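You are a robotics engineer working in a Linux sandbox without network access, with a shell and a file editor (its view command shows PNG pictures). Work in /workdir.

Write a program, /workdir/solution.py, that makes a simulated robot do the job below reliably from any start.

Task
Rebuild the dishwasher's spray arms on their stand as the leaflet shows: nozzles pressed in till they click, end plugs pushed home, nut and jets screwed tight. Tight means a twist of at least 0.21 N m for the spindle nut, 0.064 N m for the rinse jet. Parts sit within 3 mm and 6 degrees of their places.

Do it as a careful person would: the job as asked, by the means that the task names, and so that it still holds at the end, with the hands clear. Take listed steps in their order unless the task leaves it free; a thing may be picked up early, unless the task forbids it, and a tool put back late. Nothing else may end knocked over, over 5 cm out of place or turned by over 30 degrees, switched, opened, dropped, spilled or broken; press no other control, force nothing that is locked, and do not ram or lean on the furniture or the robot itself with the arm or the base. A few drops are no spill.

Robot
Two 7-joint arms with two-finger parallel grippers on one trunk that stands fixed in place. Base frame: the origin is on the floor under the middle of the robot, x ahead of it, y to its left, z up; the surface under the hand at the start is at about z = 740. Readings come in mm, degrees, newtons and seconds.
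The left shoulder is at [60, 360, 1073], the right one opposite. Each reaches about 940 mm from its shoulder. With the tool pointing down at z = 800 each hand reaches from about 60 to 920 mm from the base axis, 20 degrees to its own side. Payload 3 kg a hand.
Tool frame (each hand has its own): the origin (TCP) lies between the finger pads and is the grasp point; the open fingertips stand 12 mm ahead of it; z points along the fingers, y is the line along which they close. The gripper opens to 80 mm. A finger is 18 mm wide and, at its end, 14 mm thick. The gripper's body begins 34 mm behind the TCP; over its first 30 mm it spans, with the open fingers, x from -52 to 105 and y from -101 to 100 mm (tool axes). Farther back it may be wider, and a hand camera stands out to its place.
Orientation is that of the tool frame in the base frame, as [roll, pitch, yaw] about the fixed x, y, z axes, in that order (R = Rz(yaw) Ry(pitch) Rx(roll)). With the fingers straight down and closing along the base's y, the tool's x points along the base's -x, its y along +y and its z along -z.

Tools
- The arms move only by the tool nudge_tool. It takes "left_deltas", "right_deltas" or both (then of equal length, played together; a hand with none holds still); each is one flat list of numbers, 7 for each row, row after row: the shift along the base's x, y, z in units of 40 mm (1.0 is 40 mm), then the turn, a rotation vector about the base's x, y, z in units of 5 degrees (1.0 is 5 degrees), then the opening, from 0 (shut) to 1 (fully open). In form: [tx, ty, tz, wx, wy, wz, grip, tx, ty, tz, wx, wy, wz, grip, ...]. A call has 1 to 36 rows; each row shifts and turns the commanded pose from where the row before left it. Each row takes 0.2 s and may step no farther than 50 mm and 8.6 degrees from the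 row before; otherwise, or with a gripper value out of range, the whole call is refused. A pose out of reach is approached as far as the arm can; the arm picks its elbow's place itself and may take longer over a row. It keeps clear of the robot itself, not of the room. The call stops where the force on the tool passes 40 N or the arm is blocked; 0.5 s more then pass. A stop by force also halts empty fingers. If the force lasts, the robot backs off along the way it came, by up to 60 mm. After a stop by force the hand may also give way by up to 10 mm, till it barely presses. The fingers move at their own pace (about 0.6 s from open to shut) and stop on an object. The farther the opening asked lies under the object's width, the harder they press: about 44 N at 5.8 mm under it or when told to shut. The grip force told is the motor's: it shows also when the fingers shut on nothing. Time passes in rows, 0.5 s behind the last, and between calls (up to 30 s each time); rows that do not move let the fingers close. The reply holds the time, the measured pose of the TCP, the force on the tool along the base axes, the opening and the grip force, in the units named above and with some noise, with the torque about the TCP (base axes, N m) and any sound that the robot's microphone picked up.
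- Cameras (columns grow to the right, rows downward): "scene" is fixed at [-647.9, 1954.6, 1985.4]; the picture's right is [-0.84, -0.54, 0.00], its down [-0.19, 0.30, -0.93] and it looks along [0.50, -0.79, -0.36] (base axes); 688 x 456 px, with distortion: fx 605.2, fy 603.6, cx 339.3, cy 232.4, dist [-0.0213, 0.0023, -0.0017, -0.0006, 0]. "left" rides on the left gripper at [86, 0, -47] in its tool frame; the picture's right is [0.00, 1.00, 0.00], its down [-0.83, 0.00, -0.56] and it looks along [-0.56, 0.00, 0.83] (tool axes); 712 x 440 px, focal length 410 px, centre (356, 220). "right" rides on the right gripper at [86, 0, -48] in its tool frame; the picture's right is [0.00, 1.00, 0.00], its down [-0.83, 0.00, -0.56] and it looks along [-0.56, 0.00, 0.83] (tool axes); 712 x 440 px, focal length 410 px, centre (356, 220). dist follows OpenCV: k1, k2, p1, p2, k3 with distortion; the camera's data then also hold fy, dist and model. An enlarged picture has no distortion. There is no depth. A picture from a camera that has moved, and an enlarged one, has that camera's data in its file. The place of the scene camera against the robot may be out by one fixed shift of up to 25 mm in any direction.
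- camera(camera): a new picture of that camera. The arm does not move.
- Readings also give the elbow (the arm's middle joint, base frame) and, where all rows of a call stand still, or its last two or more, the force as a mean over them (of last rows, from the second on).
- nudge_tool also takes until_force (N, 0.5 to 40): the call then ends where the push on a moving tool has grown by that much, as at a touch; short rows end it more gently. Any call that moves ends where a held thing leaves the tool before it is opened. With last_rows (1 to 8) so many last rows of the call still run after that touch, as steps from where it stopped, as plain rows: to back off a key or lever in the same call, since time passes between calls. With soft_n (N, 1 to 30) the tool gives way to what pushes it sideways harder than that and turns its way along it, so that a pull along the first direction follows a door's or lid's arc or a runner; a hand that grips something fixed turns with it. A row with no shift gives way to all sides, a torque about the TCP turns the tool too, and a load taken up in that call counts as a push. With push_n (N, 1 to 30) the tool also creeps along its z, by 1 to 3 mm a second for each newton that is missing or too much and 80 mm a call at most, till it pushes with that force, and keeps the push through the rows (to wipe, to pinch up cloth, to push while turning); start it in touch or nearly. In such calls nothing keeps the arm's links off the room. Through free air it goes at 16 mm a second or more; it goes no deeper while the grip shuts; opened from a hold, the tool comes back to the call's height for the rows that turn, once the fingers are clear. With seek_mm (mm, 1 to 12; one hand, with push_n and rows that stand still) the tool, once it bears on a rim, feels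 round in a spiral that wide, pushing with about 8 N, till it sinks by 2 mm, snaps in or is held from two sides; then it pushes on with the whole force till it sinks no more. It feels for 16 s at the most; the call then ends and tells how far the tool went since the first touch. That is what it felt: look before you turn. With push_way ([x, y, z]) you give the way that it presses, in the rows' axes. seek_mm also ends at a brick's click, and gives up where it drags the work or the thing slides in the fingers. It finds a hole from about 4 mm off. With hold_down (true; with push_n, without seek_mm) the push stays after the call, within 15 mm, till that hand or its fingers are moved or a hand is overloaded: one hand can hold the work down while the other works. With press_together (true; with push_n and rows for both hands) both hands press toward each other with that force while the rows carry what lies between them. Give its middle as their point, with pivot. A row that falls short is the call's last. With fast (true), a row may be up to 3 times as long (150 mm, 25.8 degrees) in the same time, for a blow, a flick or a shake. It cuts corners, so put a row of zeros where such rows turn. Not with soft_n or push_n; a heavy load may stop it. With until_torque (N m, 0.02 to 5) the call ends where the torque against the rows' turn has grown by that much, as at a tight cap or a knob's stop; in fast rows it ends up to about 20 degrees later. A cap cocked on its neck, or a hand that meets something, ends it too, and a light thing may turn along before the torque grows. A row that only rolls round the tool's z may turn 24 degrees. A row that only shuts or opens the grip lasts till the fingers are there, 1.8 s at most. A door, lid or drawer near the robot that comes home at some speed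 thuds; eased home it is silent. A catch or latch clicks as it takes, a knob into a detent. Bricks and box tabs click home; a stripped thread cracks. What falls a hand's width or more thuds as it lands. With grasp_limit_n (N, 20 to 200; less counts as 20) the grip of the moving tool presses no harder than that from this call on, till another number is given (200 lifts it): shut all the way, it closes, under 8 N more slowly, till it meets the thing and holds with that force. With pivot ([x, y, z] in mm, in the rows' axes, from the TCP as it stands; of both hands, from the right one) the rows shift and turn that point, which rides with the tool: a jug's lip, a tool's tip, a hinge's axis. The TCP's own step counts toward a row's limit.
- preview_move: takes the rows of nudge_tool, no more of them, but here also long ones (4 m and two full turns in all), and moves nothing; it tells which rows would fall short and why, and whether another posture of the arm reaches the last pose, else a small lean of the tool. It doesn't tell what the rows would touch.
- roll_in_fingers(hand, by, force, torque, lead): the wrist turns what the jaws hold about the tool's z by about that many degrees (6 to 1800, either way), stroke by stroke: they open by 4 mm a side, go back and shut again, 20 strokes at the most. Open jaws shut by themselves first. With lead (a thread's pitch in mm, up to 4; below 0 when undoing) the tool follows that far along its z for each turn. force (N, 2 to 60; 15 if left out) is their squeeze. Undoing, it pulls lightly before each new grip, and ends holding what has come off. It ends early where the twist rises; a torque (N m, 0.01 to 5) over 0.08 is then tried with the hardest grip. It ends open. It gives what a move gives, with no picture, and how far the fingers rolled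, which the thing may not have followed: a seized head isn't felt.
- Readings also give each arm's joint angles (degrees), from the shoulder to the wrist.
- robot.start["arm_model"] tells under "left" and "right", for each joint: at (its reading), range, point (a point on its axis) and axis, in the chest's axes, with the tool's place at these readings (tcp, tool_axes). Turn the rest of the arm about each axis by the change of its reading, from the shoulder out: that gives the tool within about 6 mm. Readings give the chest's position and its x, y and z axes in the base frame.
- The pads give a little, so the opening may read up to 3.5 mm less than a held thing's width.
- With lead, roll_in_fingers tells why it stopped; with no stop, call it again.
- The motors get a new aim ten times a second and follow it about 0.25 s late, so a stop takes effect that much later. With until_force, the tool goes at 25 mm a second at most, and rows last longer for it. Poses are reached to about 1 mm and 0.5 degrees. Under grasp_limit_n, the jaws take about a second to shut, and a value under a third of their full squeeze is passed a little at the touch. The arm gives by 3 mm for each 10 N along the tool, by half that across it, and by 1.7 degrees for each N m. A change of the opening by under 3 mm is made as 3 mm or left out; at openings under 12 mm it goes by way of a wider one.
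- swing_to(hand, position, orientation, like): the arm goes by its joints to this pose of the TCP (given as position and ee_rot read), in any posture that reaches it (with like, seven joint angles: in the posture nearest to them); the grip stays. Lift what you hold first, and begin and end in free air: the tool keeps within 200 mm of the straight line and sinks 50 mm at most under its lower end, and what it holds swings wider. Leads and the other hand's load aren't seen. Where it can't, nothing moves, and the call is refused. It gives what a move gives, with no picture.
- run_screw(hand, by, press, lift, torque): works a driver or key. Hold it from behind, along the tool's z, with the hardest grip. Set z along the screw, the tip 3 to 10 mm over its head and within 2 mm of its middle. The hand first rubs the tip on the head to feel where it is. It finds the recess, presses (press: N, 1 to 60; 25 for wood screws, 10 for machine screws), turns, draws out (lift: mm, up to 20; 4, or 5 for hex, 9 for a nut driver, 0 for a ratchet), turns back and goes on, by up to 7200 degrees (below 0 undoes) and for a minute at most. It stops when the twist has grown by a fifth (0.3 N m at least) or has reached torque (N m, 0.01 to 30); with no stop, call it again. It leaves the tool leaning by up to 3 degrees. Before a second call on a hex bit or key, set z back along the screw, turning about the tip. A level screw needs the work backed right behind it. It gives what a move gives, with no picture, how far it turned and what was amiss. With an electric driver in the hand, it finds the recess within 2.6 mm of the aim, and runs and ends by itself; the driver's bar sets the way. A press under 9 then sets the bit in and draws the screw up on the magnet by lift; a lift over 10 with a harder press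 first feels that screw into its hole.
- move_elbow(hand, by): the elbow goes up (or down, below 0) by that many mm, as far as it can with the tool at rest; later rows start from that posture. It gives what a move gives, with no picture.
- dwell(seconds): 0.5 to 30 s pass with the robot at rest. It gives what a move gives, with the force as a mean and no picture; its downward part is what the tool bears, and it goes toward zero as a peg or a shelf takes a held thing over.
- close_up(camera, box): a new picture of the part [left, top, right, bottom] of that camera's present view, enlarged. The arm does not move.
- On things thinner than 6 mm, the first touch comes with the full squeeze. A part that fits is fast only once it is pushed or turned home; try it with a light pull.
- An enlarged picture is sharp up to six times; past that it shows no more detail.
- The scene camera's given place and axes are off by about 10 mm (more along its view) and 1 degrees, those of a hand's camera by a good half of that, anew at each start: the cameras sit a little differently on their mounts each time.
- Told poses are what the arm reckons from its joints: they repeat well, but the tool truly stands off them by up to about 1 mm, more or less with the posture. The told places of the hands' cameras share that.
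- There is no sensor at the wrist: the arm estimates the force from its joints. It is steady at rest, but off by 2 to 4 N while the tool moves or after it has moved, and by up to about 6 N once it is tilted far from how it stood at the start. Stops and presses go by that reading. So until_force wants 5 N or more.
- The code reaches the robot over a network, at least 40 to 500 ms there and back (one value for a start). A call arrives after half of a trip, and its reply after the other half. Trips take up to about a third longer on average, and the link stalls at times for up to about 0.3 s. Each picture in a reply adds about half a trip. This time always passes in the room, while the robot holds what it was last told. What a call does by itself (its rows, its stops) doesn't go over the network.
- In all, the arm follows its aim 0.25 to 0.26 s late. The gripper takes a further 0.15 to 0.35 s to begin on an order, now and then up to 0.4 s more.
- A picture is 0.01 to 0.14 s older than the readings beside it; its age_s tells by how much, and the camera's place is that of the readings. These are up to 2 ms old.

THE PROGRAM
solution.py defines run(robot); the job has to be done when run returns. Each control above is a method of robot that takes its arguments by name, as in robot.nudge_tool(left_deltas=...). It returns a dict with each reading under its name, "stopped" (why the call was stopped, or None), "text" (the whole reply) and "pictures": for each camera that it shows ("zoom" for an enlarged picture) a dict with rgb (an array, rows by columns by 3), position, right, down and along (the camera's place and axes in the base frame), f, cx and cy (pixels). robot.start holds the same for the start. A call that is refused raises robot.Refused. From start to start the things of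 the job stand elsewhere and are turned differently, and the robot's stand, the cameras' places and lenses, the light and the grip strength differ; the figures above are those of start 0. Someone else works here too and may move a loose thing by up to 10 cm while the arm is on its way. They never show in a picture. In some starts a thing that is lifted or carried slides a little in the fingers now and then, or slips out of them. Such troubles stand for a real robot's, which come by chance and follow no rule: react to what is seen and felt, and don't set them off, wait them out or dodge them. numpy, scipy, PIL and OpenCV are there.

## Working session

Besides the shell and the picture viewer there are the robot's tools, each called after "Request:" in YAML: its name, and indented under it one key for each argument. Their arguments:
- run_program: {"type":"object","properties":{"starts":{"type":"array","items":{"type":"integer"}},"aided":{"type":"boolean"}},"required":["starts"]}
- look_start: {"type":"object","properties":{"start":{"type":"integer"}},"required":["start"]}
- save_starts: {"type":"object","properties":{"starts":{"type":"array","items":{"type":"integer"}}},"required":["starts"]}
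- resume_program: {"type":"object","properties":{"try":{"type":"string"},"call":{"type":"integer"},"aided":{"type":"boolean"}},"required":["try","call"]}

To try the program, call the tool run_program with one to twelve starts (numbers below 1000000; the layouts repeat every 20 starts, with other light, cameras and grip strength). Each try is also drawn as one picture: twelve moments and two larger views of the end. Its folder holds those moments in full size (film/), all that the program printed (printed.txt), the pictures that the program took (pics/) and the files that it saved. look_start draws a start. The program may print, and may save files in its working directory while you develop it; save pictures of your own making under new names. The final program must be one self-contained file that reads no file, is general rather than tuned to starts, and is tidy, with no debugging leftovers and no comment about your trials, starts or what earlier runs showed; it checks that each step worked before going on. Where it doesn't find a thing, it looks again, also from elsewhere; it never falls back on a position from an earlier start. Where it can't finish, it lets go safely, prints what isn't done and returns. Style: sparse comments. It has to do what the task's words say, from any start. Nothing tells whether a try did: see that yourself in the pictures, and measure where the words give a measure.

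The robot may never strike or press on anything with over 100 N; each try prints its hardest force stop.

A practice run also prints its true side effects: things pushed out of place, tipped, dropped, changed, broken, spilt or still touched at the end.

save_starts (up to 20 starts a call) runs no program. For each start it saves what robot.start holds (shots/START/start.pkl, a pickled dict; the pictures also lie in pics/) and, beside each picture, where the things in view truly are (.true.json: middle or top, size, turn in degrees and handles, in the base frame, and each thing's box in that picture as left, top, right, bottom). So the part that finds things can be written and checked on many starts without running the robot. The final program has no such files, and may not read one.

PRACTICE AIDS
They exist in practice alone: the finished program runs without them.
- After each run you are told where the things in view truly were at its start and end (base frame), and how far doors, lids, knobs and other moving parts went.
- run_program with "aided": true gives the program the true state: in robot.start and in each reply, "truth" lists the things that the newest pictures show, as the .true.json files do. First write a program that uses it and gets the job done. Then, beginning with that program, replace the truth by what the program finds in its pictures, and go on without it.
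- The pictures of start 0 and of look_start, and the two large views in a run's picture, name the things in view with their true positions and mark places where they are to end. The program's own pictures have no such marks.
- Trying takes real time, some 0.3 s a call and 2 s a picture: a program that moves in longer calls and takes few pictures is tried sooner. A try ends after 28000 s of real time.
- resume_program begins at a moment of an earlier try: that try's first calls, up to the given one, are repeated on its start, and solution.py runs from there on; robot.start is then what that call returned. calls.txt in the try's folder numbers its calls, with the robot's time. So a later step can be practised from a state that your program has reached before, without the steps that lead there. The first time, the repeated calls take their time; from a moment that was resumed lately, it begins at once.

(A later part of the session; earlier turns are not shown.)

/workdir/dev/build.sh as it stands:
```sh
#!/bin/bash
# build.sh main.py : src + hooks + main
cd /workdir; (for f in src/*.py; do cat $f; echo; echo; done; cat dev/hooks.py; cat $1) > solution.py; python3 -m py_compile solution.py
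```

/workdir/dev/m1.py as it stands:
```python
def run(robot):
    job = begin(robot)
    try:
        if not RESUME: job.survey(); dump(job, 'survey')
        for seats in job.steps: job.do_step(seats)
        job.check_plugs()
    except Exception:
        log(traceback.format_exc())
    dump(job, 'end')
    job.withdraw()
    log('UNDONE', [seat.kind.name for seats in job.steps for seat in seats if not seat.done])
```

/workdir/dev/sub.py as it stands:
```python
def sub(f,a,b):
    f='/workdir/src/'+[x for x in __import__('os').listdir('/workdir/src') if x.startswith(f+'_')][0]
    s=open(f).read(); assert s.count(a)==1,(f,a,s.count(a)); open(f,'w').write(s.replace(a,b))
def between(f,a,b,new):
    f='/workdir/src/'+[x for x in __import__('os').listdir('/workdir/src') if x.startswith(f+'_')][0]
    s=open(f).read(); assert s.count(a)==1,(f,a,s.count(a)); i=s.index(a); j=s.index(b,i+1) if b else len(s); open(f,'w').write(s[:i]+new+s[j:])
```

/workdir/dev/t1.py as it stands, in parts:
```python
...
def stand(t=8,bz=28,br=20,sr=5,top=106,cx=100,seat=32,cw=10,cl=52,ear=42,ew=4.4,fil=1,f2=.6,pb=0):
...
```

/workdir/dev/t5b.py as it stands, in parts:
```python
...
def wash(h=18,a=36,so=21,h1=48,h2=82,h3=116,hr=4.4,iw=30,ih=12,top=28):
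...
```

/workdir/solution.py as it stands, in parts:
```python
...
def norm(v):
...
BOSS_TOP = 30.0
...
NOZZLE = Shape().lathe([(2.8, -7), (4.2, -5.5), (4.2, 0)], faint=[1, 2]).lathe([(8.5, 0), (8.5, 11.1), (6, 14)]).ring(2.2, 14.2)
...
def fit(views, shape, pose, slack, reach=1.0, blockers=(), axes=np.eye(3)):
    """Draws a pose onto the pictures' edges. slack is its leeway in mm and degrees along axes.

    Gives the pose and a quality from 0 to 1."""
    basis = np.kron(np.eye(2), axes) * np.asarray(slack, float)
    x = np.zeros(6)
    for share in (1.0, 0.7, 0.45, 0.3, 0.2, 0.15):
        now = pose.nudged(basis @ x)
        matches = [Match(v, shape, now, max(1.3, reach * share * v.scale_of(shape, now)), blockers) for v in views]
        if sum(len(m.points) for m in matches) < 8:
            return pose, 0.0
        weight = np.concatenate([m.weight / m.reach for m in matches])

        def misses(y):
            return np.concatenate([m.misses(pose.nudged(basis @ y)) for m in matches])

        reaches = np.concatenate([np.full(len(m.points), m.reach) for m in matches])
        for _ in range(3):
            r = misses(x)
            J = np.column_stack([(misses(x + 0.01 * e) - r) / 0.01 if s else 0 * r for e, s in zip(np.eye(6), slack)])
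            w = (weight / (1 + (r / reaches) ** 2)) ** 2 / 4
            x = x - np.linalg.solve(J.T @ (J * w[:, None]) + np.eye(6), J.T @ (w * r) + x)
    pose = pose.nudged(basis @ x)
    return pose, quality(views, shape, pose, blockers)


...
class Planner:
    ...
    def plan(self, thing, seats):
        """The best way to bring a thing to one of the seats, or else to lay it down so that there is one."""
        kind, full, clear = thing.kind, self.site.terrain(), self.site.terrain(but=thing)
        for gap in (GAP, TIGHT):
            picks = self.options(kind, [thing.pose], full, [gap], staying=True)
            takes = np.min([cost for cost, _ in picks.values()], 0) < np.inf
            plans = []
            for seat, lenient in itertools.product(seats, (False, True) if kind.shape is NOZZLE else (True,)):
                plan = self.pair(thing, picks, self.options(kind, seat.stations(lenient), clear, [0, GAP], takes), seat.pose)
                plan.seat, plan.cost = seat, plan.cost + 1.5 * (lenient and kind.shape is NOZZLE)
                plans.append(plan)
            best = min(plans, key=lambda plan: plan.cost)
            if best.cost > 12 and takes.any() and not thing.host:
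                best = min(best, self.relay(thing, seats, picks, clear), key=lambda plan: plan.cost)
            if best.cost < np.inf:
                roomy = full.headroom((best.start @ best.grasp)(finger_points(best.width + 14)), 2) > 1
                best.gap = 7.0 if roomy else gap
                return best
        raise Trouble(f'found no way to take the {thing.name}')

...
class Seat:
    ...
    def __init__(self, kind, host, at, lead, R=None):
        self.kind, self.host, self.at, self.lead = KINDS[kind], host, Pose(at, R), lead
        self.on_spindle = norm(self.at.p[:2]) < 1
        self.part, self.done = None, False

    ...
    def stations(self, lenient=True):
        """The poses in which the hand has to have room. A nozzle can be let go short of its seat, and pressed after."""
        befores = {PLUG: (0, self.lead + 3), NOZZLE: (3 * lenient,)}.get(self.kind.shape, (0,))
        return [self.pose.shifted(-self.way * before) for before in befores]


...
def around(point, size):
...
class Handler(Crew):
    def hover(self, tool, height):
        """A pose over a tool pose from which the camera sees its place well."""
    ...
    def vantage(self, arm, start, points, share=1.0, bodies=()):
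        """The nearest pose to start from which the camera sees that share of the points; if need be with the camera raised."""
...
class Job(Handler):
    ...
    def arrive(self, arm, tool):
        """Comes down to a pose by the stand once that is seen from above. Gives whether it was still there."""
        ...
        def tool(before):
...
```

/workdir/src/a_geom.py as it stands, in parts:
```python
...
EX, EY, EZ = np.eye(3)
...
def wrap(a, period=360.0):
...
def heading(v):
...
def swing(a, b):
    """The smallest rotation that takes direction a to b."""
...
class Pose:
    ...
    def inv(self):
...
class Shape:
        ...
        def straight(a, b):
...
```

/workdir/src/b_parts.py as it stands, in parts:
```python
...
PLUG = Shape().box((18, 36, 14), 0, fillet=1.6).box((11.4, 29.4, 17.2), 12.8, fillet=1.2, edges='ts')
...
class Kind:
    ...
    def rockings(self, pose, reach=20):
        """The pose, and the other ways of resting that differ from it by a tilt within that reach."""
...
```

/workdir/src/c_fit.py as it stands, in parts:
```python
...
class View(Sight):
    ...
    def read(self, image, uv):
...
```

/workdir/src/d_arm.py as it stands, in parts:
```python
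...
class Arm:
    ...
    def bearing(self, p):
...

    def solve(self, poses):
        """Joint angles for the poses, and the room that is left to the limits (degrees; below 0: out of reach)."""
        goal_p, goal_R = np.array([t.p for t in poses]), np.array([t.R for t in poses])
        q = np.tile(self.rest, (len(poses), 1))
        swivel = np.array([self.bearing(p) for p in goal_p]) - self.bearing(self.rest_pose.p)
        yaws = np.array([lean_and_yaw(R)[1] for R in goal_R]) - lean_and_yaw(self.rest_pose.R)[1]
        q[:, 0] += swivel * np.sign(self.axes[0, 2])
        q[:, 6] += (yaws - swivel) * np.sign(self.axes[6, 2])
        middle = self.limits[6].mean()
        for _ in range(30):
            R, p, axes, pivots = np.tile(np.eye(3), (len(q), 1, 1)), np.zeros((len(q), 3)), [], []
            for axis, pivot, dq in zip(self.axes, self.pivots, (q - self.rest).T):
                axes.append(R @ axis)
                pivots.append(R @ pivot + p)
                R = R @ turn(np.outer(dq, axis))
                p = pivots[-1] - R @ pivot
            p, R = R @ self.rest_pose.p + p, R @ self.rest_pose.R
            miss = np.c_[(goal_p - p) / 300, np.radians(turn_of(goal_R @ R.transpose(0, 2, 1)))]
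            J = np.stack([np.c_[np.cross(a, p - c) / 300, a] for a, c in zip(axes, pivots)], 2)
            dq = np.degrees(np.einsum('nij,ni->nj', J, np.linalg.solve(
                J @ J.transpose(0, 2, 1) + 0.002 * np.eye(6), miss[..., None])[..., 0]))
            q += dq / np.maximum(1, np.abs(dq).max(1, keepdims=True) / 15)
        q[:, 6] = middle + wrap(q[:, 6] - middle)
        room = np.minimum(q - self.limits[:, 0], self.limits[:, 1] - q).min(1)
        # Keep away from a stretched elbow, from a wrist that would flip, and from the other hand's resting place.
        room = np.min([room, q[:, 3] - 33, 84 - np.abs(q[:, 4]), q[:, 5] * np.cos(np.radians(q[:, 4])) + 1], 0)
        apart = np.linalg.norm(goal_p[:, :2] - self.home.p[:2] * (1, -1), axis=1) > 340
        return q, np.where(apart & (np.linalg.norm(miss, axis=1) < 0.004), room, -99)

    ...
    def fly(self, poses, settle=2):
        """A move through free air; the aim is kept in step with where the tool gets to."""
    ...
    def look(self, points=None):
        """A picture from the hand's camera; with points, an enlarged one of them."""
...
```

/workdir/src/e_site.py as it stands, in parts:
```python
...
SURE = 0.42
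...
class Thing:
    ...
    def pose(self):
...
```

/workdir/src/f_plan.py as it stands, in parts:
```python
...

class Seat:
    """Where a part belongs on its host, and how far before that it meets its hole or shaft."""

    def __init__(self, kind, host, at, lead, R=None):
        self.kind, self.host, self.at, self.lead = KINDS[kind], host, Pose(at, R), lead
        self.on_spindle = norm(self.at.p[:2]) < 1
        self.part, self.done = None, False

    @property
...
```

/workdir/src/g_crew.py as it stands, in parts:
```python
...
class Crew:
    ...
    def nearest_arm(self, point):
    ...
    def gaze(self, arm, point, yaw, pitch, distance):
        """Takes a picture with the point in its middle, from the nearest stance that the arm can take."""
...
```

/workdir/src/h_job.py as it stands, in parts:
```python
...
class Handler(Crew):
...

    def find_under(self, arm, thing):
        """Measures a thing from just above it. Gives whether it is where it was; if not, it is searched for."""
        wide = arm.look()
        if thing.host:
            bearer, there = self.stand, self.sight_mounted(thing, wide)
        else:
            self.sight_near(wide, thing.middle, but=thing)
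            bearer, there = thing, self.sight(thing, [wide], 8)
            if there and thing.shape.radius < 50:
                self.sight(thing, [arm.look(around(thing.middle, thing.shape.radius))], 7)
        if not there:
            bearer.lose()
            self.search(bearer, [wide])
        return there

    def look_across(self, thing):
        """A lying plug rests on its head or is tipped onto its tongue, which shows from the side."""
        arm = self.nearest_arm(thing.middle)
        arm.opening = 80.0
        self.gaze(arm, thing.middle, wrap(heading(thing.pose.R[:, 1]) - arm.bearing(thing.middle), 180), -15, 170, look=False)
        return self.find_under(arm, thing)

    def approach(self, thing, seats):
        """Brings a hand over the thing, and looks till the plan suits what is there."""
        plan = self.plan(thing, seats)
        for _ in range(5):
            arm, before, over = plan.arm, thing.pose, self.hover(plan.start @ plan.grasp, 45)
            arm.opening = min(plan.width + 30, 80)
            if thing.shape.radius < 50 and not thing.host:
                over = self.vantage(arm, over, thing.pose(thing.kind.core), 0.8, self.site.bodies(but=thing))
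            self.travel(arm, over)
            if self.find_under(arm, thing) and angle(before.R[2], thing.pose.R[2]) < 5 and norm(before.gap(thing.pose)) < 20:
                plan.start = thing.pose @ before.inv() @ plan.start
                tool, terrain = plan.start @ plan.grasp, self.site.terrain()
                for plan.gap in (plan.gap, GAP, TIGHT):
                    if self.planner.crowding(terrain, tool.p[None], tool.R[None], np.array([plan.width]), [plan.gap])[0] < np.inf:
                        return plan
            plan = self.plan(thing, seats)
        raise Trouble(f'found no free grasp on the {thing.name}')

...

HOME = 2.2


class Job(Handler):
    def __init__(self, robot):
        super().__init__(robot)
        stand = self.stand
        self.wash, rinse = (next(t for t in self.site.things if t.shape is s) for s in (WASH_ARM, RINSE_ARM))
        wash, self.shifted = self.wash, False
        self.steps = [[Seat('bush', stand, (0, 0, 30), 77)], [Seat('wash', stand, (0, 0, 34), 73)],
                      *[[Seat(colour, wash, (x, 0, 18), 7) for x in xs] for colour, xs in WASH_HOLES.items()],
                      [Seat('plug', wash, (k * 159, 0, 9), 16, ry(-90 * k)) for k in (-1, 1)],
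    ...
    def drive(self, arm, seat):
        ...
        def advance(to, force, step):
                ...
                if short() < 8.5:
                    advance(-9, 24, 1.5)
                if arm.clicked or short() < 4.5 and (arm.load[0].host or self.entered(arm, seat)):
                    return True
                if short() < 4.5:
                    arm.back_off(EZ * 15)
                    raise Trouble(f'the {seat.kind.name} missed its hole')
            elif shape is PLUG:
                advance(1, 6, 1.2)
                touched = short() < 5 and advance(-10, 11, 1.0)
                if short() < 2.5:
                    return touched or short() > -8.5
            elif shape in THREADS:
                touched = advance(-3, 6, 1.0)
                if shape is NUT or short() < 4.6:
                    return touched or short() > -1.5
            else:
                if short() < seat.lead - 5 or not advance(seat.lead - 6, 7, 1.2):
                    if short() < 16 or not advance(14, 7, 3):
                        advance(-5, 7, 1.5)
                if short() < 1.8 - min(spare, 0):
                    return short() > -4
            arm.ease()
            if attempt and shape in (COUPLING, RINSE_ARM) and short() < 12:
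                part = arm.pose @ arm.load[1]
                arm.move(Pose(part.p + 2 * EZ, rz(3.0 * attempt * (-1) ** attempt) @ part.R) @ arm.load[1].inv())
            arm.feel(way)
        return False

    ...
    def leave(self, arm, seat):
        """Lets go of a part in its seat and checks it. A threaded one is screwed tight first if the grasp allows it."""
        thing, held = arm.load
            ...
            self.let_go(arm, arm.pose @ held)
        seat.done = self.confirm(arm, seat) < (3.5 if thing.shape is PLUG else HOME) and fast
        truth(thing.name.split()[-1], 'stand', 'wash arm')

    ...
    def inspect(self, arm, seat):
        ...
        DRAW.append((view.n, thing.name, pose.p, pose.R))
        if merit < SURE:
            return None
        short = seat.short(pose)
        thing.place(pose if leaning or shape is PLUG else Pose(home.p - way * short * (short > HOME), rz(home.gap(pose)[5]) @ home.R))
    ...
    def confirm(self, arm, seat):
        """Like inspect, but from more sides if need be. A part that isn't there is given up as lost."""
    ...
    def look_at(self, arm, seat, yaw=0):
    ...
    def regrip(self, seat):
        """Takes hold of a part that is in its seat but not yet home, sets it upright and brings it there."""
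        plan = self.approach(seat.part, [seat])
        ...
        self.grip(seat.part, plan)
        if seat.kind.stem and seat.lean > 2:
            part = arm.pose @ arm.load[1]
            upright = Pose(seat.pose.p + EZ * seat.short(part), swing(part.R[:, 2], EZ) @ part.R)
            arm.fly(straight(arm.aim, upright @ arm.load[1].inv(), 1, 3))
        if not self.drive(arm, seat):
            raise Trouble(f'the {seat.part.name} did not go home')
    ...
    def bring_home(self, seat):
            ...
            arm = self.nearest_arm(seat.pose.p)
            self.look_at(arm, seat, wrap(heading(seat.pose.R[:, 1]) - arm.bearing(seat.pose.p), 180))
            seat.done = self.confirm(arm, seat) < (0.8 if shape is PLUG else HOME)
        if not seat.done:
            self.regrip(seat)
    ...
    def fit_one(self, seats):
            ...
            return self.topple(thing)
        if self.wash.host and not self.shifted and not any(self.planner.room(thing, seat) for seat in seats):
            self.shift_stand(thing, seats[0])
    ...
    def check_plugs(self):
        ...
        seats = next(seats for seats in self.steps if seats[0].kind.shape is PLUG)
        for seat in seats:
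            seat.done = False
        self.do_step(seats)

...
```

```bash
cd /workdir; python3 - <<'E'
exec(open('/workdir/dev/sub.py').read())
between('h','    def look_across(self, thing):','    def approach(self','''    def gaze_across(self, arm, point, pose, pitch, distance):
        """Looks at a point along the pose's y axis."""
        arm.opening = 80.0
        return self.gaze(arm, point, wrap(heading(pose.R[:, 1]) - arm.bearing(point), 180), pitch, distance)

''')
sub('h','''    def find_under(self, arm, thing):
        """Measures a thing from just above it. Gives whether it is where it was; if not, it is searched for."""
        wide = arm.look()
''','''    def find_under(self, arm, thing, wide):
        """Measures a thing from just above it. Gives whether it is where it was; if not, it is searched for."""
''')
sub('h',"if self.find_under(arm, thing) and angle","if self.find_under(arm, thing, arm.look()) and angle")
between('h','    def gaze_across(self, arm','    def approach(self','''    def look_across(self, thing):
        """A lying plug rests on its head or is tipped onto its tongue, which shows from the side."""
        arm = self.nearest_arm(thing.middle)
        arm.opening = 80.0
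        return self.find_under(arm, thing, self.gaze(arm, thing.middle, arm.sideways(thing.pose), -15, 170))

''')
sub('d',"""    def solve(self, poses):""","""    def sideways(self, pose):
        \"\"\"The yaw, from the arm's bearing, of a look along the pose's y axis.\"\"\"
        return wrap(heading(pose.R[:, 1]) - self.bearing(pose.p), 180)

    def solve(self, poses):""")
sub('h',"""            self.look_at(arm, seat, wrap(heading(seat.pose.R[:, 1]) - arm.bearing(seat.pose.p), 180))
            seat.done = self.confirm(arm, seat) < (0.8 if shape is PLUG else HOME)
""","""            self.look_at(arm, seat, arm.sideways(seat.pose))
            seat.done = self.confirm(arm, seat) < seat.slack
            seat.slack = min(seat.slack + 0.4, HOME)
""")
sub('h',"""        if self.wash.host and not self.shifted""","""        if len(thing.kind.rockings(thing.pose)) > 1 and not self.look_across(thing):
            return
        if self.wash.host and not self.shifted""")
sub('h',"""        for seat in seats:
            seat.done = False
""","""        for seat in seats:
            seat.done, seat.slack = False, 1.1
""")
sub('h',"""HOME = 2.2


class Job""","""class Job""")
sub('f',"""class Seat:""","""HOME = 2.2


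class Seat:""")
sub('f',"self.part, self.done = None, False","self.part, self.done, self.slack = None, False, HOME")
sub('h',"""        seat.done = self.confirm(arm, seat) < (3.5 if thing.shape is PLUG else HOME) and fast
""","""        seat.done = thing.shape is not PLUG and self.confirm(arm, seat) < HOME and fast
""")
sub('h',"""                advance(1, 6, 1.2)
                touched = short() < 5 and advance(-10, 11, 1.0)
                if short() < 2.5:
                    return touched or short() > -8.5
""","""                if advance(1, 6, 1.2) and 5 < short() < 14:
                    advance(1, 10, 1.0)
                touched = short() < 5 and advance(-10, 11, 1.0)
                if short() < 14:
                    return short() < 3.5 and (touched or short() > -8.5)
""")
sub('h',"if short() < 1.8 - min(spare, 0):","if short() < 3.2 - min(spare, 0):")
sub('h',"""        if merit < SURE:
            return None
        short = seat.short(pose)""","""        if merit < SURE + 0.06 * (shape is PLUG):
            return None
        short = seat.short(pose)""")
sub('h',"""        if seat.kind.stem and seat.lean > 2:
            part = arm.pose @ arm.load[1]
            upright = Pose(seat.pose.p + EZ * seat.short(part), swing(part.R[:, 2], EZ) @ part.R)
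            arm.fly(straight(arm.aim, upright @ arm.load[1].inv(), 1, 3))
""","""        if seat.lean > 2:
            part = arm.pose @ arm.load[1]
            aligned = Pose(seat.pose.p - seat.way * seat.short(part), swing(part.R[:, 2], seat.pose.R[:, 2]) @ part.R)
            arm.fly(straight(arm.aim, aligned @ arm.load[1].inv(), 1, 3))
""")
sub('h',"sets it upright and brings it there","straightens it and brings it there")
E
grep -n "^def wrap" -A4 src/a_geom.py; W=170 dev/lg 035_start25 660 | grep -a "TROUBLE" -B22 | head -80
```

```text
49:def wrap(a, period=360.0):
50-    return (a + period / 2) % period - period / 2
51-
52-
53-def heading(v):
[660 1380s]   . nudge_tool {'right_deltas': 8, 'until_force': 7} [684.1, -91.7, 855.3] [-179.7, 0.2, 158.3] F[-1.0, -1.2, -0.3] T[0.26, -0.21, -0.09] w26.7 g34.8 q[7, 40,
[660 1380s] advance 13 7 False 13.6 [-1.  -1.2 -0.3] False
[661 1384s]   . nudge_tool {'right_deltas': 13, 'until_force': 7} [684.7, -91.4, 841.7] [-179.7, 0.1, 158.3] F[-2.8, -0.4, -0.7] T[0.07, -0.31, -0.05] w26.7 g35.7 q[8, 41
[661 1384s] advance -5 7 True -0.0 [-2.8 -0.4 -0.7] False
[665 1388s] sight 665 stand [-0.35 -0.27 -0.01  0.   -0.    0.03] 0.62
[666 1388s]    hyp [ 0.24 -0.33  0.46  0.06  0.14  0.  ] 0.66
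[666 1388s]    hyp [-0.07 -0.07  1.62  0.09  0.17  0.  ] 0.54
[666 1388s] inspect 666 thrust ring [ 0.24 -0.33  0.46  0.06  0.14  0.  ] 0.5 0.66
[666 1388s] TRUTH [('spray arm stand', [685.0, -92.0, 793.0], -111.0, 0), ('bearing bush', [685.0, -91.0, 779.0], -134.0, 0), ('steel wash arm', [684.0, -92.0, 788.0], -1
[666 1388s] plan spindle nut right 0.5 final [ 685.   -404.46  760.  ] [-23.  -0.] [684.15 -91.7  835.88] [-21.  -0.] [-0.    0.   14.55] 31.4 7.0
[667 1388s]   . preview_move {'right_deltas': 14} every row is in reach
[668 1388s]   . preview_move {'right_deltas': 18} every row is in reach
[670 1401s] sight 670 rinse jet [ 1.02 -0.24  0.    0.    0.   -7.32] 0.76
[670 1401s] sight 670 spindle nut [-0.39  0.65 -0.02  0.    0.    0.  ] 0.66
[671 1401s] sight 671 spindle nut [-0.13 -0.07 -0.04  0.    0.    0.  ] 0.66
[673 1406s]   . nudge_tool {'right_deltas': 6, 'until_force': 9} [684.4, -404.3, 774.5] [-180.0, 0.1, 157.4] F[-2.3, -0.7, 0.6] T[0.12, -0.3, -0.04] w45.8 g0.1 q[-16, 40,
[675 1409s] grip spindle nut 30.6 31.4 [-0.18 -0.42  0.02 -0.04 -0.09 -0.1 ]
[677 1412s] TROUBLE the right arm did not get through (stopped in row 4 (right hand): the held thing left the tool; the commanded pose is now the measured one)
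--
[717 1503s] grip spindle nut 29.2 31.4 [ 0.31  0.07 -0.05 -0.1  -0.08 -0.46]
[720 1510s] sight 720 stand [0. 0. 0. 0. 0. 0.] None
[722 1513s]    hyp [ 0.15  0.37  0.26 -0.    0.   -0.  ] 0.73
[722 1513s] load 722 spindle nut [ 0.15  0.37  0.26 -0.    0.   -0.  ] 0.73 29.2
[723 1513s] sight 723 stand [0. 0. 0. 0. 0. 0.] None
[725 1520s] sight 725 board [ 1.41  0.1  -0.01  0.    0.   -0.08] 0.85
[725 1520s] sight 725 rinse jet [-0.95 -0.08 -0.01  0.    0.    0.3 ] 0.47
[725 1520s] found stand [684.4 -91.6 740. ] z[0. 0. 1.] yaw 68.6 0.74
[727 1527s] sight 727 stand [0. 0. 0. 0. 0. 0.] None
[729 1530s]    hyp [ 0.01  0.02  0.02  0.   -0.    0.  ] 0.74
[729 1530s] load 729 spindle nut [ 0.01  0.02  0.02  0.   -0.    0.  ] 0.74 29.2
[730 1530s] sight 730 stand [0. 0. 0. 0. 0. 0.] None
[732 1536s] sight 732 board [-0.48 -0.39 -0.01  0.    0.    0.02] 0.86
[732 1536s] sight 732 rinse jet [-0.49 -0.06 -0.    0.    0.    0.28] 0.49
[732 1536s] found stand [684.2 -91.8 740. ] z[0. 0. 1.] yaw 68.6 0.72
[734 1544s] sight 734 stand [0. 0. 0. 0. 0. 0.] None
[736 1546s]    hyp [0.02 0.03 0.03 0.   0.   0.  ] 0.74
[736 1546s] load 736 spindle nut [0.02 0.03 0.03 0.   0.   0.  ] 0.74 29.2
[737 1546s] sight 737 stand [0. 0. 0. 0. 0. 0.] None
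[739 1553s] sight 739 board [ 0.04  0.12 -0.    0.    0.    0.01] 0.86
[739 1553s] sight 739 rinse jet [-0.14 -0.23  0.    0.    0.    0.21] 0.5
[739 1553s] found stand [684.1 -91.9 740. ] z[0. 0. 1.] yaw 68.6 0.72
[739 1553s] TROUBLE the spindle nut did not go on
```

```bash
cd /workdir; W=190 dev/lg 035_start25 677 | head -24;  W=190 dev/lg 035_start25 739 | head -50; python3 dev/mv.py 3 0.6 035_25:720-723
```

```text
[677 1412s] TROUBLE the right arm did not get through (stopped in row 4 (right hand): the held thing left the tool; the commanded pose is now the measured one)
[683 1423s] sight 681 board [0.52 0.09 0.15 0.   0.   0.03] 0.89
[683 1423s] sight 681 rinse jet [ 1.36 -0.47  0.01  0.    0.    0.16] 0.58
[683 1423s] sight 681 rinse jet [ 1.38  0.06  0.01  0.    0.   -0.06] 0.56
[683 1423s] found spindle nut [ 680.1 -354.6  760. ] z[0. 0. 1.] yaw 7.5 0.74
[683 1423s] plan spindle nut right 0.5 final [ 680.08 -354.57  760.  ] [53. -0.] [684.15 -91.7  835.88] [54. -0.] [-0.    0.   14.55] 31.4 7.0
[684 1423s]   . preview_move {'right_deltas': 7} every row is in reach
[685 1423s]   . preview_move {'right_deltas': 25} every row is in reach
[687 1434s] sight 687 board [-1.09  0.2   0.01  0.    0.    0.04] 0.86
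[687 1434s] sight 687 spindle nut [-1.82 -2.17 -0.01  0.    0.    0.  ] 0.33
[689 1439s] sight 689 stand [ 1.37 -0.48 -0.01 -0.   -0.   -0.01] 0.79
[689 1439s] sight 689 board [ 0.59 -0.41  0.04  0.    0.   -0.04] 0.88
[689 1439s] sight 687 rinse jet [-1.73  0.19 -0.03  0.    0.    0.27] 0.7
[689 1439s] sight 689 rinse jet [-0.07 -0.33 -0.    0.    0.    0.07] 0.48
[689 1439s] found spindle nut [ 679.9 -353.8  775.7] z[ 0. -0. -1.] yaw 0.0 0.72
[689 1439s] plan spindle nut right 22.6 RELAY [ 679.87 -353.85  775.71] [-30.  45.] [ 565.   -435.    775.87] [ 90. -45.] [-6.05  0.    0.42] 31.4 7.0
[690 1439s]   . preview_move {'right_deltas': 15} every row is in reach
[691 1439s]   . preview_move {'right_deltas': 29} every row is in reach
[693 1454s] sight 693 board [ 2.66 -0.02 -0.    0.    0.    0.08] 0.89
[693 1454s] sight 693 spindle nut [ 1.19  0.21 -0.02  0.    0.    0.  ] 0.62
[694 1454s] sight 694 spindle nut [-0.04  0.16 -0.04  0.    0.    0.  ] 0.69
[696 1459s]   . nudge_tool {'right_deltas': 7, 'until_force': 9} [686.1, -356.3, 775.7] [179.7, -45.1, 150.1] F[-3.8, -1.3, -0.7] T[-0.21, -0.15, -0.18] w45.6 g0.0 q[-14, 68, 15, 56, 5, 98, 
[698 1462s] grip spindle nut 30.9 31.4 [-0.16  0.2   0.26 -0.23  0.02  0.01]
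[702 1475s]   . nudge_tool {'right_deltas': 15, 'until_force': 5} [565.0, -434.7, 781.7] [-179.8, 44.7, -89.5] F[-3.2, -2.5, -2.3] T[0.14, -0.5, -0.17] w30.9 g34.7 q[-73, 53, 52, 123, -1, 42
[739 1553s] sight 739 board [ 0.04  0.12 -0.    0.    0.    0.01] 0.86
[739 1553s] sight 739 rinse jet [-0.14 -0.23  0.    0.    0.    0.21] 0.5
[739 1553s] found stand [684.1 -91.9 740. ] z[0. 0. 1.] yaw 68.6 0.72
[739 1553s] TROUBLE the spindle nut did not go on
[743 1567s]   . nudge_tool {'right_deltas': 15, 'until_force': 5} [568.1, -423.3, 778.4] [179.9, -37.6, -90.4] F[-1.2, -1.5, -0.6] T[0.29, 0.16, 0.21] w29.2 g34.8 q[-1, 30, 2, 126, -63, 45, 
[743 1567s] laid [-0.19 -0.23 -0.05 -0.1   0.08 -0.28] [-1.2 -1.5 -0.6]
[747 1577s] plan spindle nut right 8.9 final [ 568.25 -435.05  775.87] [90. 45.] [684.14 -91.88 836.  ] [ 84. -45.] [-2.3  0.  12.3] 31.4 7.0
[748 1577s]   . preview_move {'right_deltas': 5} every row is in reach
[749 1577s]   . preview_move {'right_deltas': 21} every row is in reach
[751 1585s] sight 751 board [ 0.05  0.13 -0.    0.    0.   -0.  ] 0.86
[751 1585s] sight 751 spindle nut [-0.67 -0.25 -0.    0.    0.   -0.13] 0.64
[752 1585s] sight 752 spindle nut [-0.06 -0.17  0.03  0.    0.    0.2 ] 0.68
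[754 1590s]   . nudge_tool {'right_deltas': 7, 'until_force': 9} [568.0, -422.8, 778.5] [179.6, -44.9, -89.9] F[-2.4, -0.6, 0.1] T[0.3, 0.1, 0.17] w45.2 g0.0 q[2, 32, 2, 125, -66, 52, -31]
[759 1598s] grip spindle nut 29.2 31.4 [-0.75 -0.53  0.81 -0.    0.14  0.37]
[762 1604s] sight 762 stand [-0.29 -1.38 -0.01  0.    0.    0.33] 0.43
[764 1607s]    hyp [ 0.03  0.44  0.05 -0.   -0.    0.  ] 0.71
[764 1607s] load 764 spindle nut [ 0.03  0.44  0.05 -0.   -0.    0.  ] 0.71 29.2
[765 1607s] sight 765 stand [-0.2   0.4  -0.01  0.    0.   -0.03] 0.43
[766 1607s] mouth 766 stand [-0.01 -0.28  0.1 ] 0.72
[771 1617s] over [-0.55  0.19  0.09 -0.11 -0.13 -0.06] [-3.  -2.1 -3.1]
[772 1620s]   . nudge_tool {'right_deltas': 18, 'until_force': 6} [684.1, -96.5, 856.4] [-180.0, 44.9, -96.2] F[-4.8, -3.2, -1.3] T[0.22, -0.49, -0.34] w29.2 g35.0 q[-14, 42, 35, 107, 45, 30
[772 1620s] advance -3 6 True 8.6 [-4.8 -3.2 -1.3] False
[776 1624s] sight 776 stand [0. 0. 0. 0. 0. 0.] None
[777 1624s]    hyp [ 0.12 -0.07 -0.83  0.13 -0.23  0.  ] 0.17
[777 1624s]    hyp [ 0.16 -0.21  8.58  0.08  0.31  0.  ] 0.71
[777 1624s] inspect 777 spindle nut [ 0.16 -0.21  8.58  0.08  0.31  0.  ] 8.6 0.71
[777 1624s] TRUTH [('spray arm stand', [685.0, -92.0, 793.0], -111.0, 0), ('steel wash arm', [684.0, -92.0, 788.0], -111.0, 0), ('spindle nut', [685.0, -92.0, 853.0], 151.0, 0)]
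[777 1624s] plan spindle nut right 0.4 final [683.64 -93.14 844.56] [84. -0.] [683.64 -93.14 835.98] [84. -0.] [-0.    0.   13.25] 31.4 7.0
[778 1624s]   . preview_move {'right_deltas': 17} every row is in reach
[779 1624s]   . preview_move {'right_deltas': 26} every row is in reach
[781 1636s] sight 781 stand [ 0.27  1.19 -0.01  0.    0.   -0.3 ] 0.78
[783 1641s]   . nudge_tool {'right_deltas': 7, 'until_force': 9} [683.0, -92.4, 857.3] [179.7, 0.1, -96.1] F[-3.5, -0.3, 0.3] T[0.09, -0.26, -0.12] w45.2 g0.1 q[20, 38, 4, 97, -3, 46, -59]
[788 1648s] grip spindle nut 29.2 31.4 [ 0.8   0.55 -0.49 -0.22 -0.18  0.4 ]
[789 1650s]   . nudge_tool {'right_deltas': 12, 'until_force': 6} [684.7, -91.4, 857.3] [-179.8, -0.2, -96.1] F[-2.3, -1.8, -0.2] T[0.15, -0.34, -0.04] w29.2 g34.7 q[20, 38, 3, 96, -3, 46, -
[789 1650s] advance -3 6 True 8.6 [-2.3 -1.8 -0.2] False
[790 1719s]   . roll_in_fingers {'hand': 'right', 'by': 1800, 'force': 15, 'torque': 0.27, 'lead': 1.5} [684.5, -92.1, 852.7] [179.8, 0.3, 83.7] F[-2.4, -1.0, -1.7] T[0.05, -0.31, -0.08] w45
[791 1719s] sight 791 stand [ 1.12  0.31  0.    0.    0.   -0.03] 0.78
[792 1719s]    hyp [ 0.03  0.26 -1.18 -0.24 -0.03 -0.  ] 0.35
[792 1719s]    hyp [ 0.02  0.25  4.81  0.43 -0.16 -0.  ] 0.7
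[792 1719s] inspect 792 spindle nut [ 0.02  0.25  4.81  0.43 -0.16 -0.  ] 4.8 0.7
[792 1719s] rolled 0.0 8.579821043845186 4.812942147127728
[792 1719s] TRUTH [('spray arm stand', [685.0, -92.0, 793.0], -111.0, 0), ('steel wash arm', [684.0, -92.0, 788.0], -111.0, 0), ('steel rinse arm', [685.0, -92.0, 820.0], -111.0, 0), ('spind
[793 1786s]   . roll_in_fingers {'hand': 'right', 'by': 1443.1061153106548, 'force': 15, 'torque': 0.27, 'lead': 1.5} [684.6, -92.1, 849.2] [-179.4, 0.5, 82.9] F[-3.2, -0.7, -1.1] T[0.03, -0
[794 1786s] sight 794 stand [-0.01 -0.22  0.02  0.    0.   -0.01] 0.77
[795 1786s]    hyp [ 0.22  0.62  1.33  0.31 -0.15  0.  ] 0.76
[795 1786s]    hyp [ 0.27  0.91  1.65  0.01 -0.04  0.  ] 0.78
[795 1786s] inspect 795 spindle nut [ 0.27  0.91  1.65  0.01 -0.04  0.  ] 1.7 0.78
[795 1786s] rolled 0.0 4.812942147127728 1.6508685619630796
[795 1786s] TRUTH [('spray arm stand', [685.0, -92.0, 793.0], -111.0, 0), ('steel wash arm', [684.0, -92.0, 788.0], -111.0, 0), ('steel rinse arm', [685.0, -92.0, 820.0], -111.0, 0), ('spind
[796 1823s]   . roll_in_fingers {'hand': 'right', 'by': 684.2084548711391, 'force': 15, 'torque': 0.27, 'lead': 1.5} [684.8, -91.7, 848.2] [-180.0, -0.2, -115.4] F[-3.8, -1.7, -0.4] T[0.12, 
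```

View /tmp/m.png

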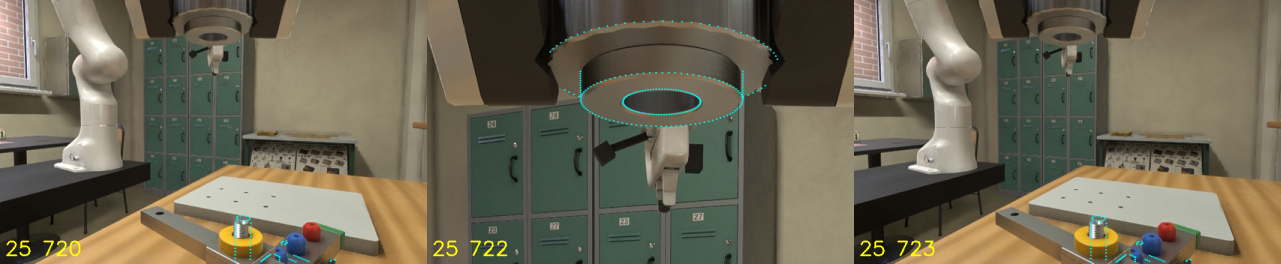

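```bash
cd /workdir; for r in 28 38; do W=190 dev/lg 035_start$r 300 | grep -a "leaves no room" -B14 -A10 | cut -c1-190; echo; done
```

```text
[456 827s]   . preview_move {'left_deltas': 23} every row is in reach
[458 837s] sight 458 board [-0.1   0.12 -0.    0.    0.    0.  ] 0.84
[458 837s] sight 458 end plug [ 1.14  6.39 -0.08  0.    0.    0.01] 0.57
[459 837s] sight 459 end plug [ 0.02  0.02 -0.09 -0.    0.   -0.13] 0.62
[462 842s]   . nudge_tool {'left_deltas': 6, 'until_force': 9} [776.2, 346.4, 775.4] [180.0, -0.2, 89.7] F[0.9, -2.4, 2.1] T[0.31, 0.21, -0.05] w50.5 g0.1 q[-8, 54, 12, 83, -14, 45, -82]
[467 849s] grip end plug 35.4 36 [-0.06  0.39 -0.36  0.1  -0.    0.12]
[470 855s] sight 470 stand [0. 0. 0. 0. 0. 0.] None
[472 857s]    hyp [-0.01  0.18 -0.02 -0.   -0.    0.  ] 0.59
[472 857s]    hyp [-0.01  0.18 -0.02 -0.   -0.    0.  ] 0.59
[472 857s]    hyp [ -1.61  -0.23  -3.32  -0.   -13.    -0.  ] 0.43
[472 857s] load 472 end plug [-0.01  0.18 -0.02 -0.   -0.    0.  ] 0.59 35.4
[473 857s] sight 473 stand [0. 0. 0. 0. 0. 0.] None
[473 857s] sight 473 wash arm [ 0.81  0.32  0.15 -0.   -0.   -0.2 ] 0.66
[474 857s] mouth 474 wash arm [-0.19 -0.05  0.46] 0.81
[474 857s] TROUBLE the grasp on the end plug leaves no room at its place
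[479 874s]   . nudge_tool {'left_deltas': 15, 'until_force': 5} [776.3, 345.4, 774.2] [-180.0, -0.1, 89.7] F[0.0, -0.8, 1.7] T[0.04, 0.09, -0.05] w35.4 g25.7 q[-5, 53, 8, 83, -9, 45, -84] st
[479 874s] laid [ 0.14 -0.51 -0.56  0.1  -0.   -0.18] [ 0.  -0.8  1.7]
[483 883s] plan end plug left 1.1 final [776.15 341.41 768.91] [-90. -15.] [781.08 105.81 783.22] [ 14. -15.] [10.71  0.    4.69] 36 7.0
[484 883s]   . preview_move {'left_deltas': 5} every row is in reach
[485 883s]   . preview_move {'left_deltas': 18} every row is in reach
[487 886s] sight 487 board [-0.14  0.09 -0.    0.    0.    0.02] 0.84
[487 886s] sight 487 end plug [-0.09 -0.23 -0.08 -0.    0.   -0.25] 0.69
[488 886s] sight 488 end plug [-0.02  0.03 -0.19 -0.   -0.   -0.13] 0.69
[490 891s]   . nudge_tool {'left_deltas': 7, 'until_force': 9} [776.1, 345.3, 779.9] [180.0, 15.1, 89.5] F[-1.4, -0.2, 0.9] T[-0.14, -0.13, 0.05] w50.5 g0.0 q[-14, 54, 16, 83, 3, 46, -97]
[493 895s] grip end plug 35.4 36 [ 0.11  0.29 -0.25 -0.1   0.    0.11]

[400 699s]   . preview_move {'left_deltas': 22} every row is in reach
[402 708s] sight 402 board [-0.08 -0.12 -0.01  0.    0.   -0.  ] 0.83
[402 708s] sight 402 end plug [ 4.05  2.16 -0.07  0.    0.    2.6 ] 0.63
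[403 708s] sight 403 end plug [-0.18  0.1  -0.14  0.    0.   -0.52] 0.62
[405 712s]   . nudge_tool {'left_deltas': 6, 'until_force': 9} [676.3, 326.1, 774.4] [180.0, 0.1, 61.9] F[4.2, 0.4, -1.3] T[0.01, 0.38, 0.0] w50.4 g0.0 q[-18, 41, 21, 110, -25, 34, -99]
[410 719s] grip end plug 35.5 36 [ 0.32  0.76  0.04  0.45 -0.01 -0.19]
[413 725s] sight 413 stand [0. 0. 0. 0. 0. 0.] None
[415 727s]    hyp [-0.08  0.27 -0.11 -0.   -0.   -0.  ] 0.58
[415 727s]    hyp [ 0.13  0.3  -0.56 -0.   -0.   -0.  ] 0.55
[415 727s]    hyp [ -1.59   0.02  -3.29   0.   -13.    -0.  ] 0.44
[415 727s] load 415 end plug [-0.08  0.27 -0.11 -0.   -0.   -0.  ] 0.58 35.5
[416 727s] sight 416 stand [0. 0. 0. 0. 0. 0.] None
[416 727s] sight 416 wash arm [ 0.08 -1.12  0.05 -0.   -0.   -0.08] 0.73
[417 727s] mouth 417 wash arm [-0.01  0.14  0.16] 0.88
[417 727s] TROUBLE the grasp on the end plug leaves no room at its place
[422 742s]   . nudge_tool {'left_deltas': 15, 'until_force': 5} [676.4, 326.6, 774.9] [180.0, -0.1, 62.0] F[2.9, 0.5, -0.2] T[-0.14, 0.39, 0.11] w35.5 g25.3 q[-14, 40, 17, 110, -20, 33, -102
[422 742s] laid [ 0.42  0.36  0.44  0.09 -0.05 -0.09] [ 2.9  0.5 -0.2]
[426 752s] plan end plug left 1.1 final [673.88 322.26 768.61] [-118.   15.] [ 507.37 -185.87  782.8 ] [-107.   15.] [8.77 0.   2.06] 36 7.0
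[427 752s]   . preview_move {'left_deltas': 5} every row is in reach
[428 752s]   . preview_move {'left_deltas': 16} every row is in reach
[430 755s] sight 430 board [ 0.06  0.04 -0.    0.    0.   -0.01] 0.76
[430 755s] sight 430 end plug [ 0.31 -0.48 -0.06  0.   -0.    0.43] 0.62
[431 755s] sight 431 end plug [-0.03 -0.09 -0.13 -0.   -0.   -0.05] 0.63
[433 759s]   . nudge_tool {'left_deltas': 6, 'until_force': 9} [675.6, 323.3, 777.9] [-179.9, -14.9, 62.4] F[2.5, 0.4, -0.9] T[-0.08, 0.22, 0.1] w50.4 g0.1 q[-4, 38, 8, 112, -40, 30, -80]
[435 762s] grip end plug 35.5 36 [ 0.29 -0.12  0.21 -0.04  0.13 -0.04]
```

```bash
cd /workdir; W=190 dev/lg 035_start28 436 | grep -a "plan " | head -3; W=190 dev/lg 035_start38 378 | grep -a "plan " | head -3;  python3 dev/mv.py 4 0.55 035_28:470-474 035_38:413-417
```

```text
[454 827s] plan end plug left 1.3 final [775.   335.   769.08] [-90.  -0.] [780.32 106.08 783.06] [14.  0.] [5.85 0.   4.5 ] 36 7.0
[483 883s] plan end plug left 1.1 final [776.15 341.41 768.91] [-90. -15.] [781.08 105.81 783.22] [ 14. -15.] [10.71  0.    4.69] 36 7.0
[515 931s] plan wash arm left 1.0 final [624.27  65.93 774.54] [14.  8.] [625.57  66.11 773.94] [15.  8.] [33.42  0.   12.22] 36 7.0
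[398 699s] plan end plug left 1.5 final [670.   320.   768.82] [-120.    0.] [ 507.5  -184.95  782.75] [-106.    0.] [-5.85 -0.    4.5 ] 36 7.0
[426 752s] plan end plug left 1.1 final [673.88 322.26 768.61] [-118.   15.] [ 507.37 -185.87  782.8 ] [-107.   15.] [8.77 0.   2.06] 36 7.0
[456 795s] plan wash arm left 1.2 final [553.19 -29.03 773.96] [-107.    8.] [552.33 -30.65 773.49] [-107.    8.] [33.42  0.   12.22] 36 7.0
```

View /tmp/m.png

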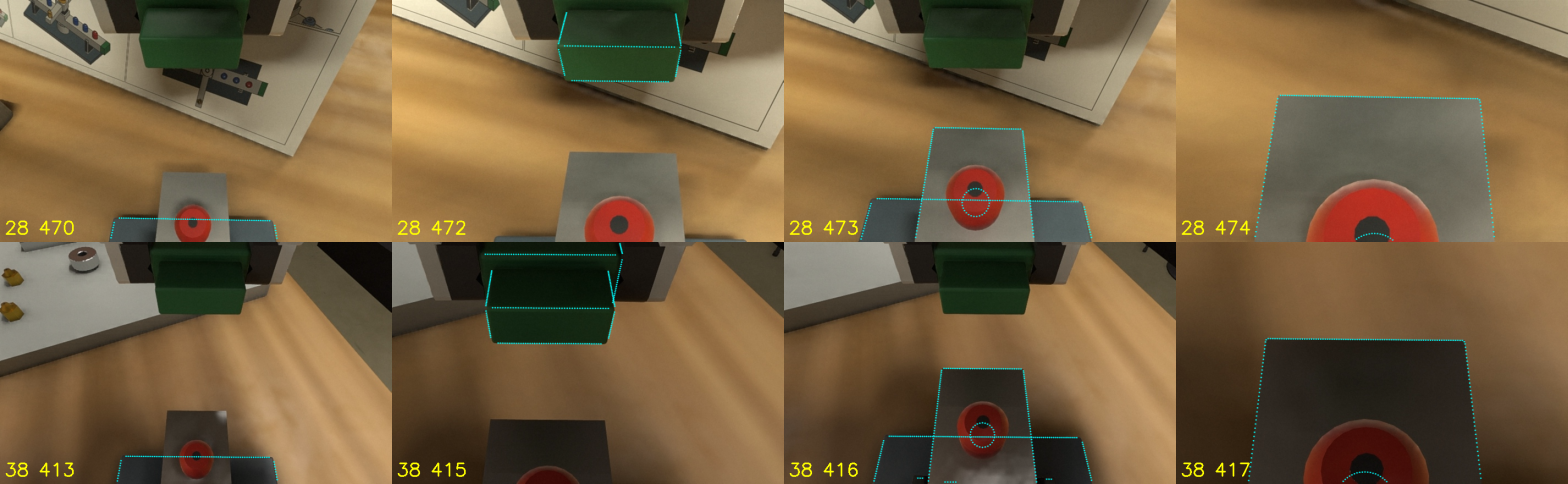

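```bash
cd /workdir; python3 - <<'E'
exec(open('/workdir/dev/sub.py').read())
sub('f',"""            for seat, lenient in itertools.product(seats, (False, True) if kind.shape is NOZZLE else (True,)):""",
"""            for seat, lenient in itertools.product(seats, (False, True) if kind.shape in (NOZZLE, PLUG) else (False,)):""")
sub('f',"plan.cost + 1.5 * (lenient and kind.shape is NOZZLE)","plan.cost + 1.5 * lenient")
sub('f',"{PLUG: (0, self.lead + 3),","{PLUG: (2.5 * lenient - 1.5, self.lead + 3),")
sub('h',"""        for _ in range(3):
            if not self.arrive(arm, self.vantage(arm, self.hover(tool(seat.lead + 6), 22), around(seat.mouth, 10))):
                continue
""","""        for _ in range(3):
            marks = [*around(seat.mouth, 10), *[self.stand.pose(EZ * BOSS_TOP)] * (seat.on_spindle and thing.shape.radius < 50)]
            if not self.arrive(arm, self.vantage(arm, self.hover(tool(seat.lead + 6), 22), np.array(marks))):
                continue
""")
sub('f',"self.on_spindle = norm(self.at.p[:2]) < 1","self.on_spindle = bool(norm(self.at.p[:2]) < 1)")
E
cat dev/dry.py; cat dev/ev | head -40; dev/build.sh dev/m1.py; python3 -c "import ast;ast.parse(open('/workdir/solution.py').read())"; timeout 900 python3 dev/dry.py 035_start26 2>&1 | tail -20
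```

```text
exec(open('/workdir/dev/off.py').read())
for run in sys.argv[1:]:
    n=int(os.path.basename(glob.glob(f'/workdir/runs/{run}/s0*survey.pkl')[0])[1:5]); job=getjob(run,n); out=[]; t0=time.time()
    for seats in job.steps:
        for _ in range(14):
            free=[s for s in seats if not s.part]
            if not free: break
            loose=[t for t in job.site.all(seats[0].kind) if not t.host]
            thing=max(loose,key=lambda t:-2 if t.lost else -round(abs(t.pose.R[2,2])))
            if thing.lost: out.append('LOST'); plan=None
            else:
                try: plan=job.planner.plan(thing,free)
                except Trouble: plan=None; out.append('NONE')
            if plan is None or plan.seat:
                seat=plan.seat if plan else free[0]; thing.place(plan.goal if plan else seat.pose); thing.attach(seat.host); seat.part=thing
            else: thing.place(plan.lands)
            if plan:
                pit=[round(float(yaw_and_pitch((p@plan.grasp).R)[1])) for p in (plan.start,plan.goal)]
                low=(plan.grasp(finger_points(17))[:,2].min()) if thing.shape is NOZZLE and plan.seat else 9
                out.append(f"{thing.name.split()[0 if thing.shape is not PLUG else 1][:4]}:{plan.arm.side[0]}{plan.cost:.0f}"+('' if plan.seat else f'R({plan.lands.p[0]:.0f},{plan.lands.p[1]:.0f})')+(f'{pit}' if max(map(abs,pit))>20 else '')+('s' if low<0.5 else ''))
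    print(run,round(time.time()-t0),'s',' '.join(out),flush=True)
#!/usr/bin/env python3
# ev run : jumps of things in the truth, slips, troubles
import sys,glob,pickle,re,numpy as np
for run in sys.argv[1:]:
    print('==',run)
    for l in open(f'/workdir/runs/{run}/log.txt',errors='ignore'):
        m=re.match(r'\[(\d+) (\d+)s\]',l)
        if not m: continue
        if 'left the tool' in l and 'TROUBLE' not in l or 'thud' in l or 'passed its limit' in l and 'TROUBLE' not in l:
            print(' ',m[0],re.sub(r' F\[.*?\] T\[.*?\]','',l[len(m[0]):].strip())[:230])
        elif 'found ' in l and 'TROUBLE' not in l and int(m[1])>60: print(' ',l.strip()[:120])
035_start26 69 s bear:r4[38, 38] wash:l1 blue:l2 blue:l2 blue:l2 blue:l2 red:l12R(565,145) red:l6[45, -45] red:l2 plug:l5R(685,440)[23, -37] plug:l1 plug:l6R(630,305)[23, -37] plug:l3 squa:r1 rins:r0 thru:r3 spin:r1 rins:r1 rins:r1
```

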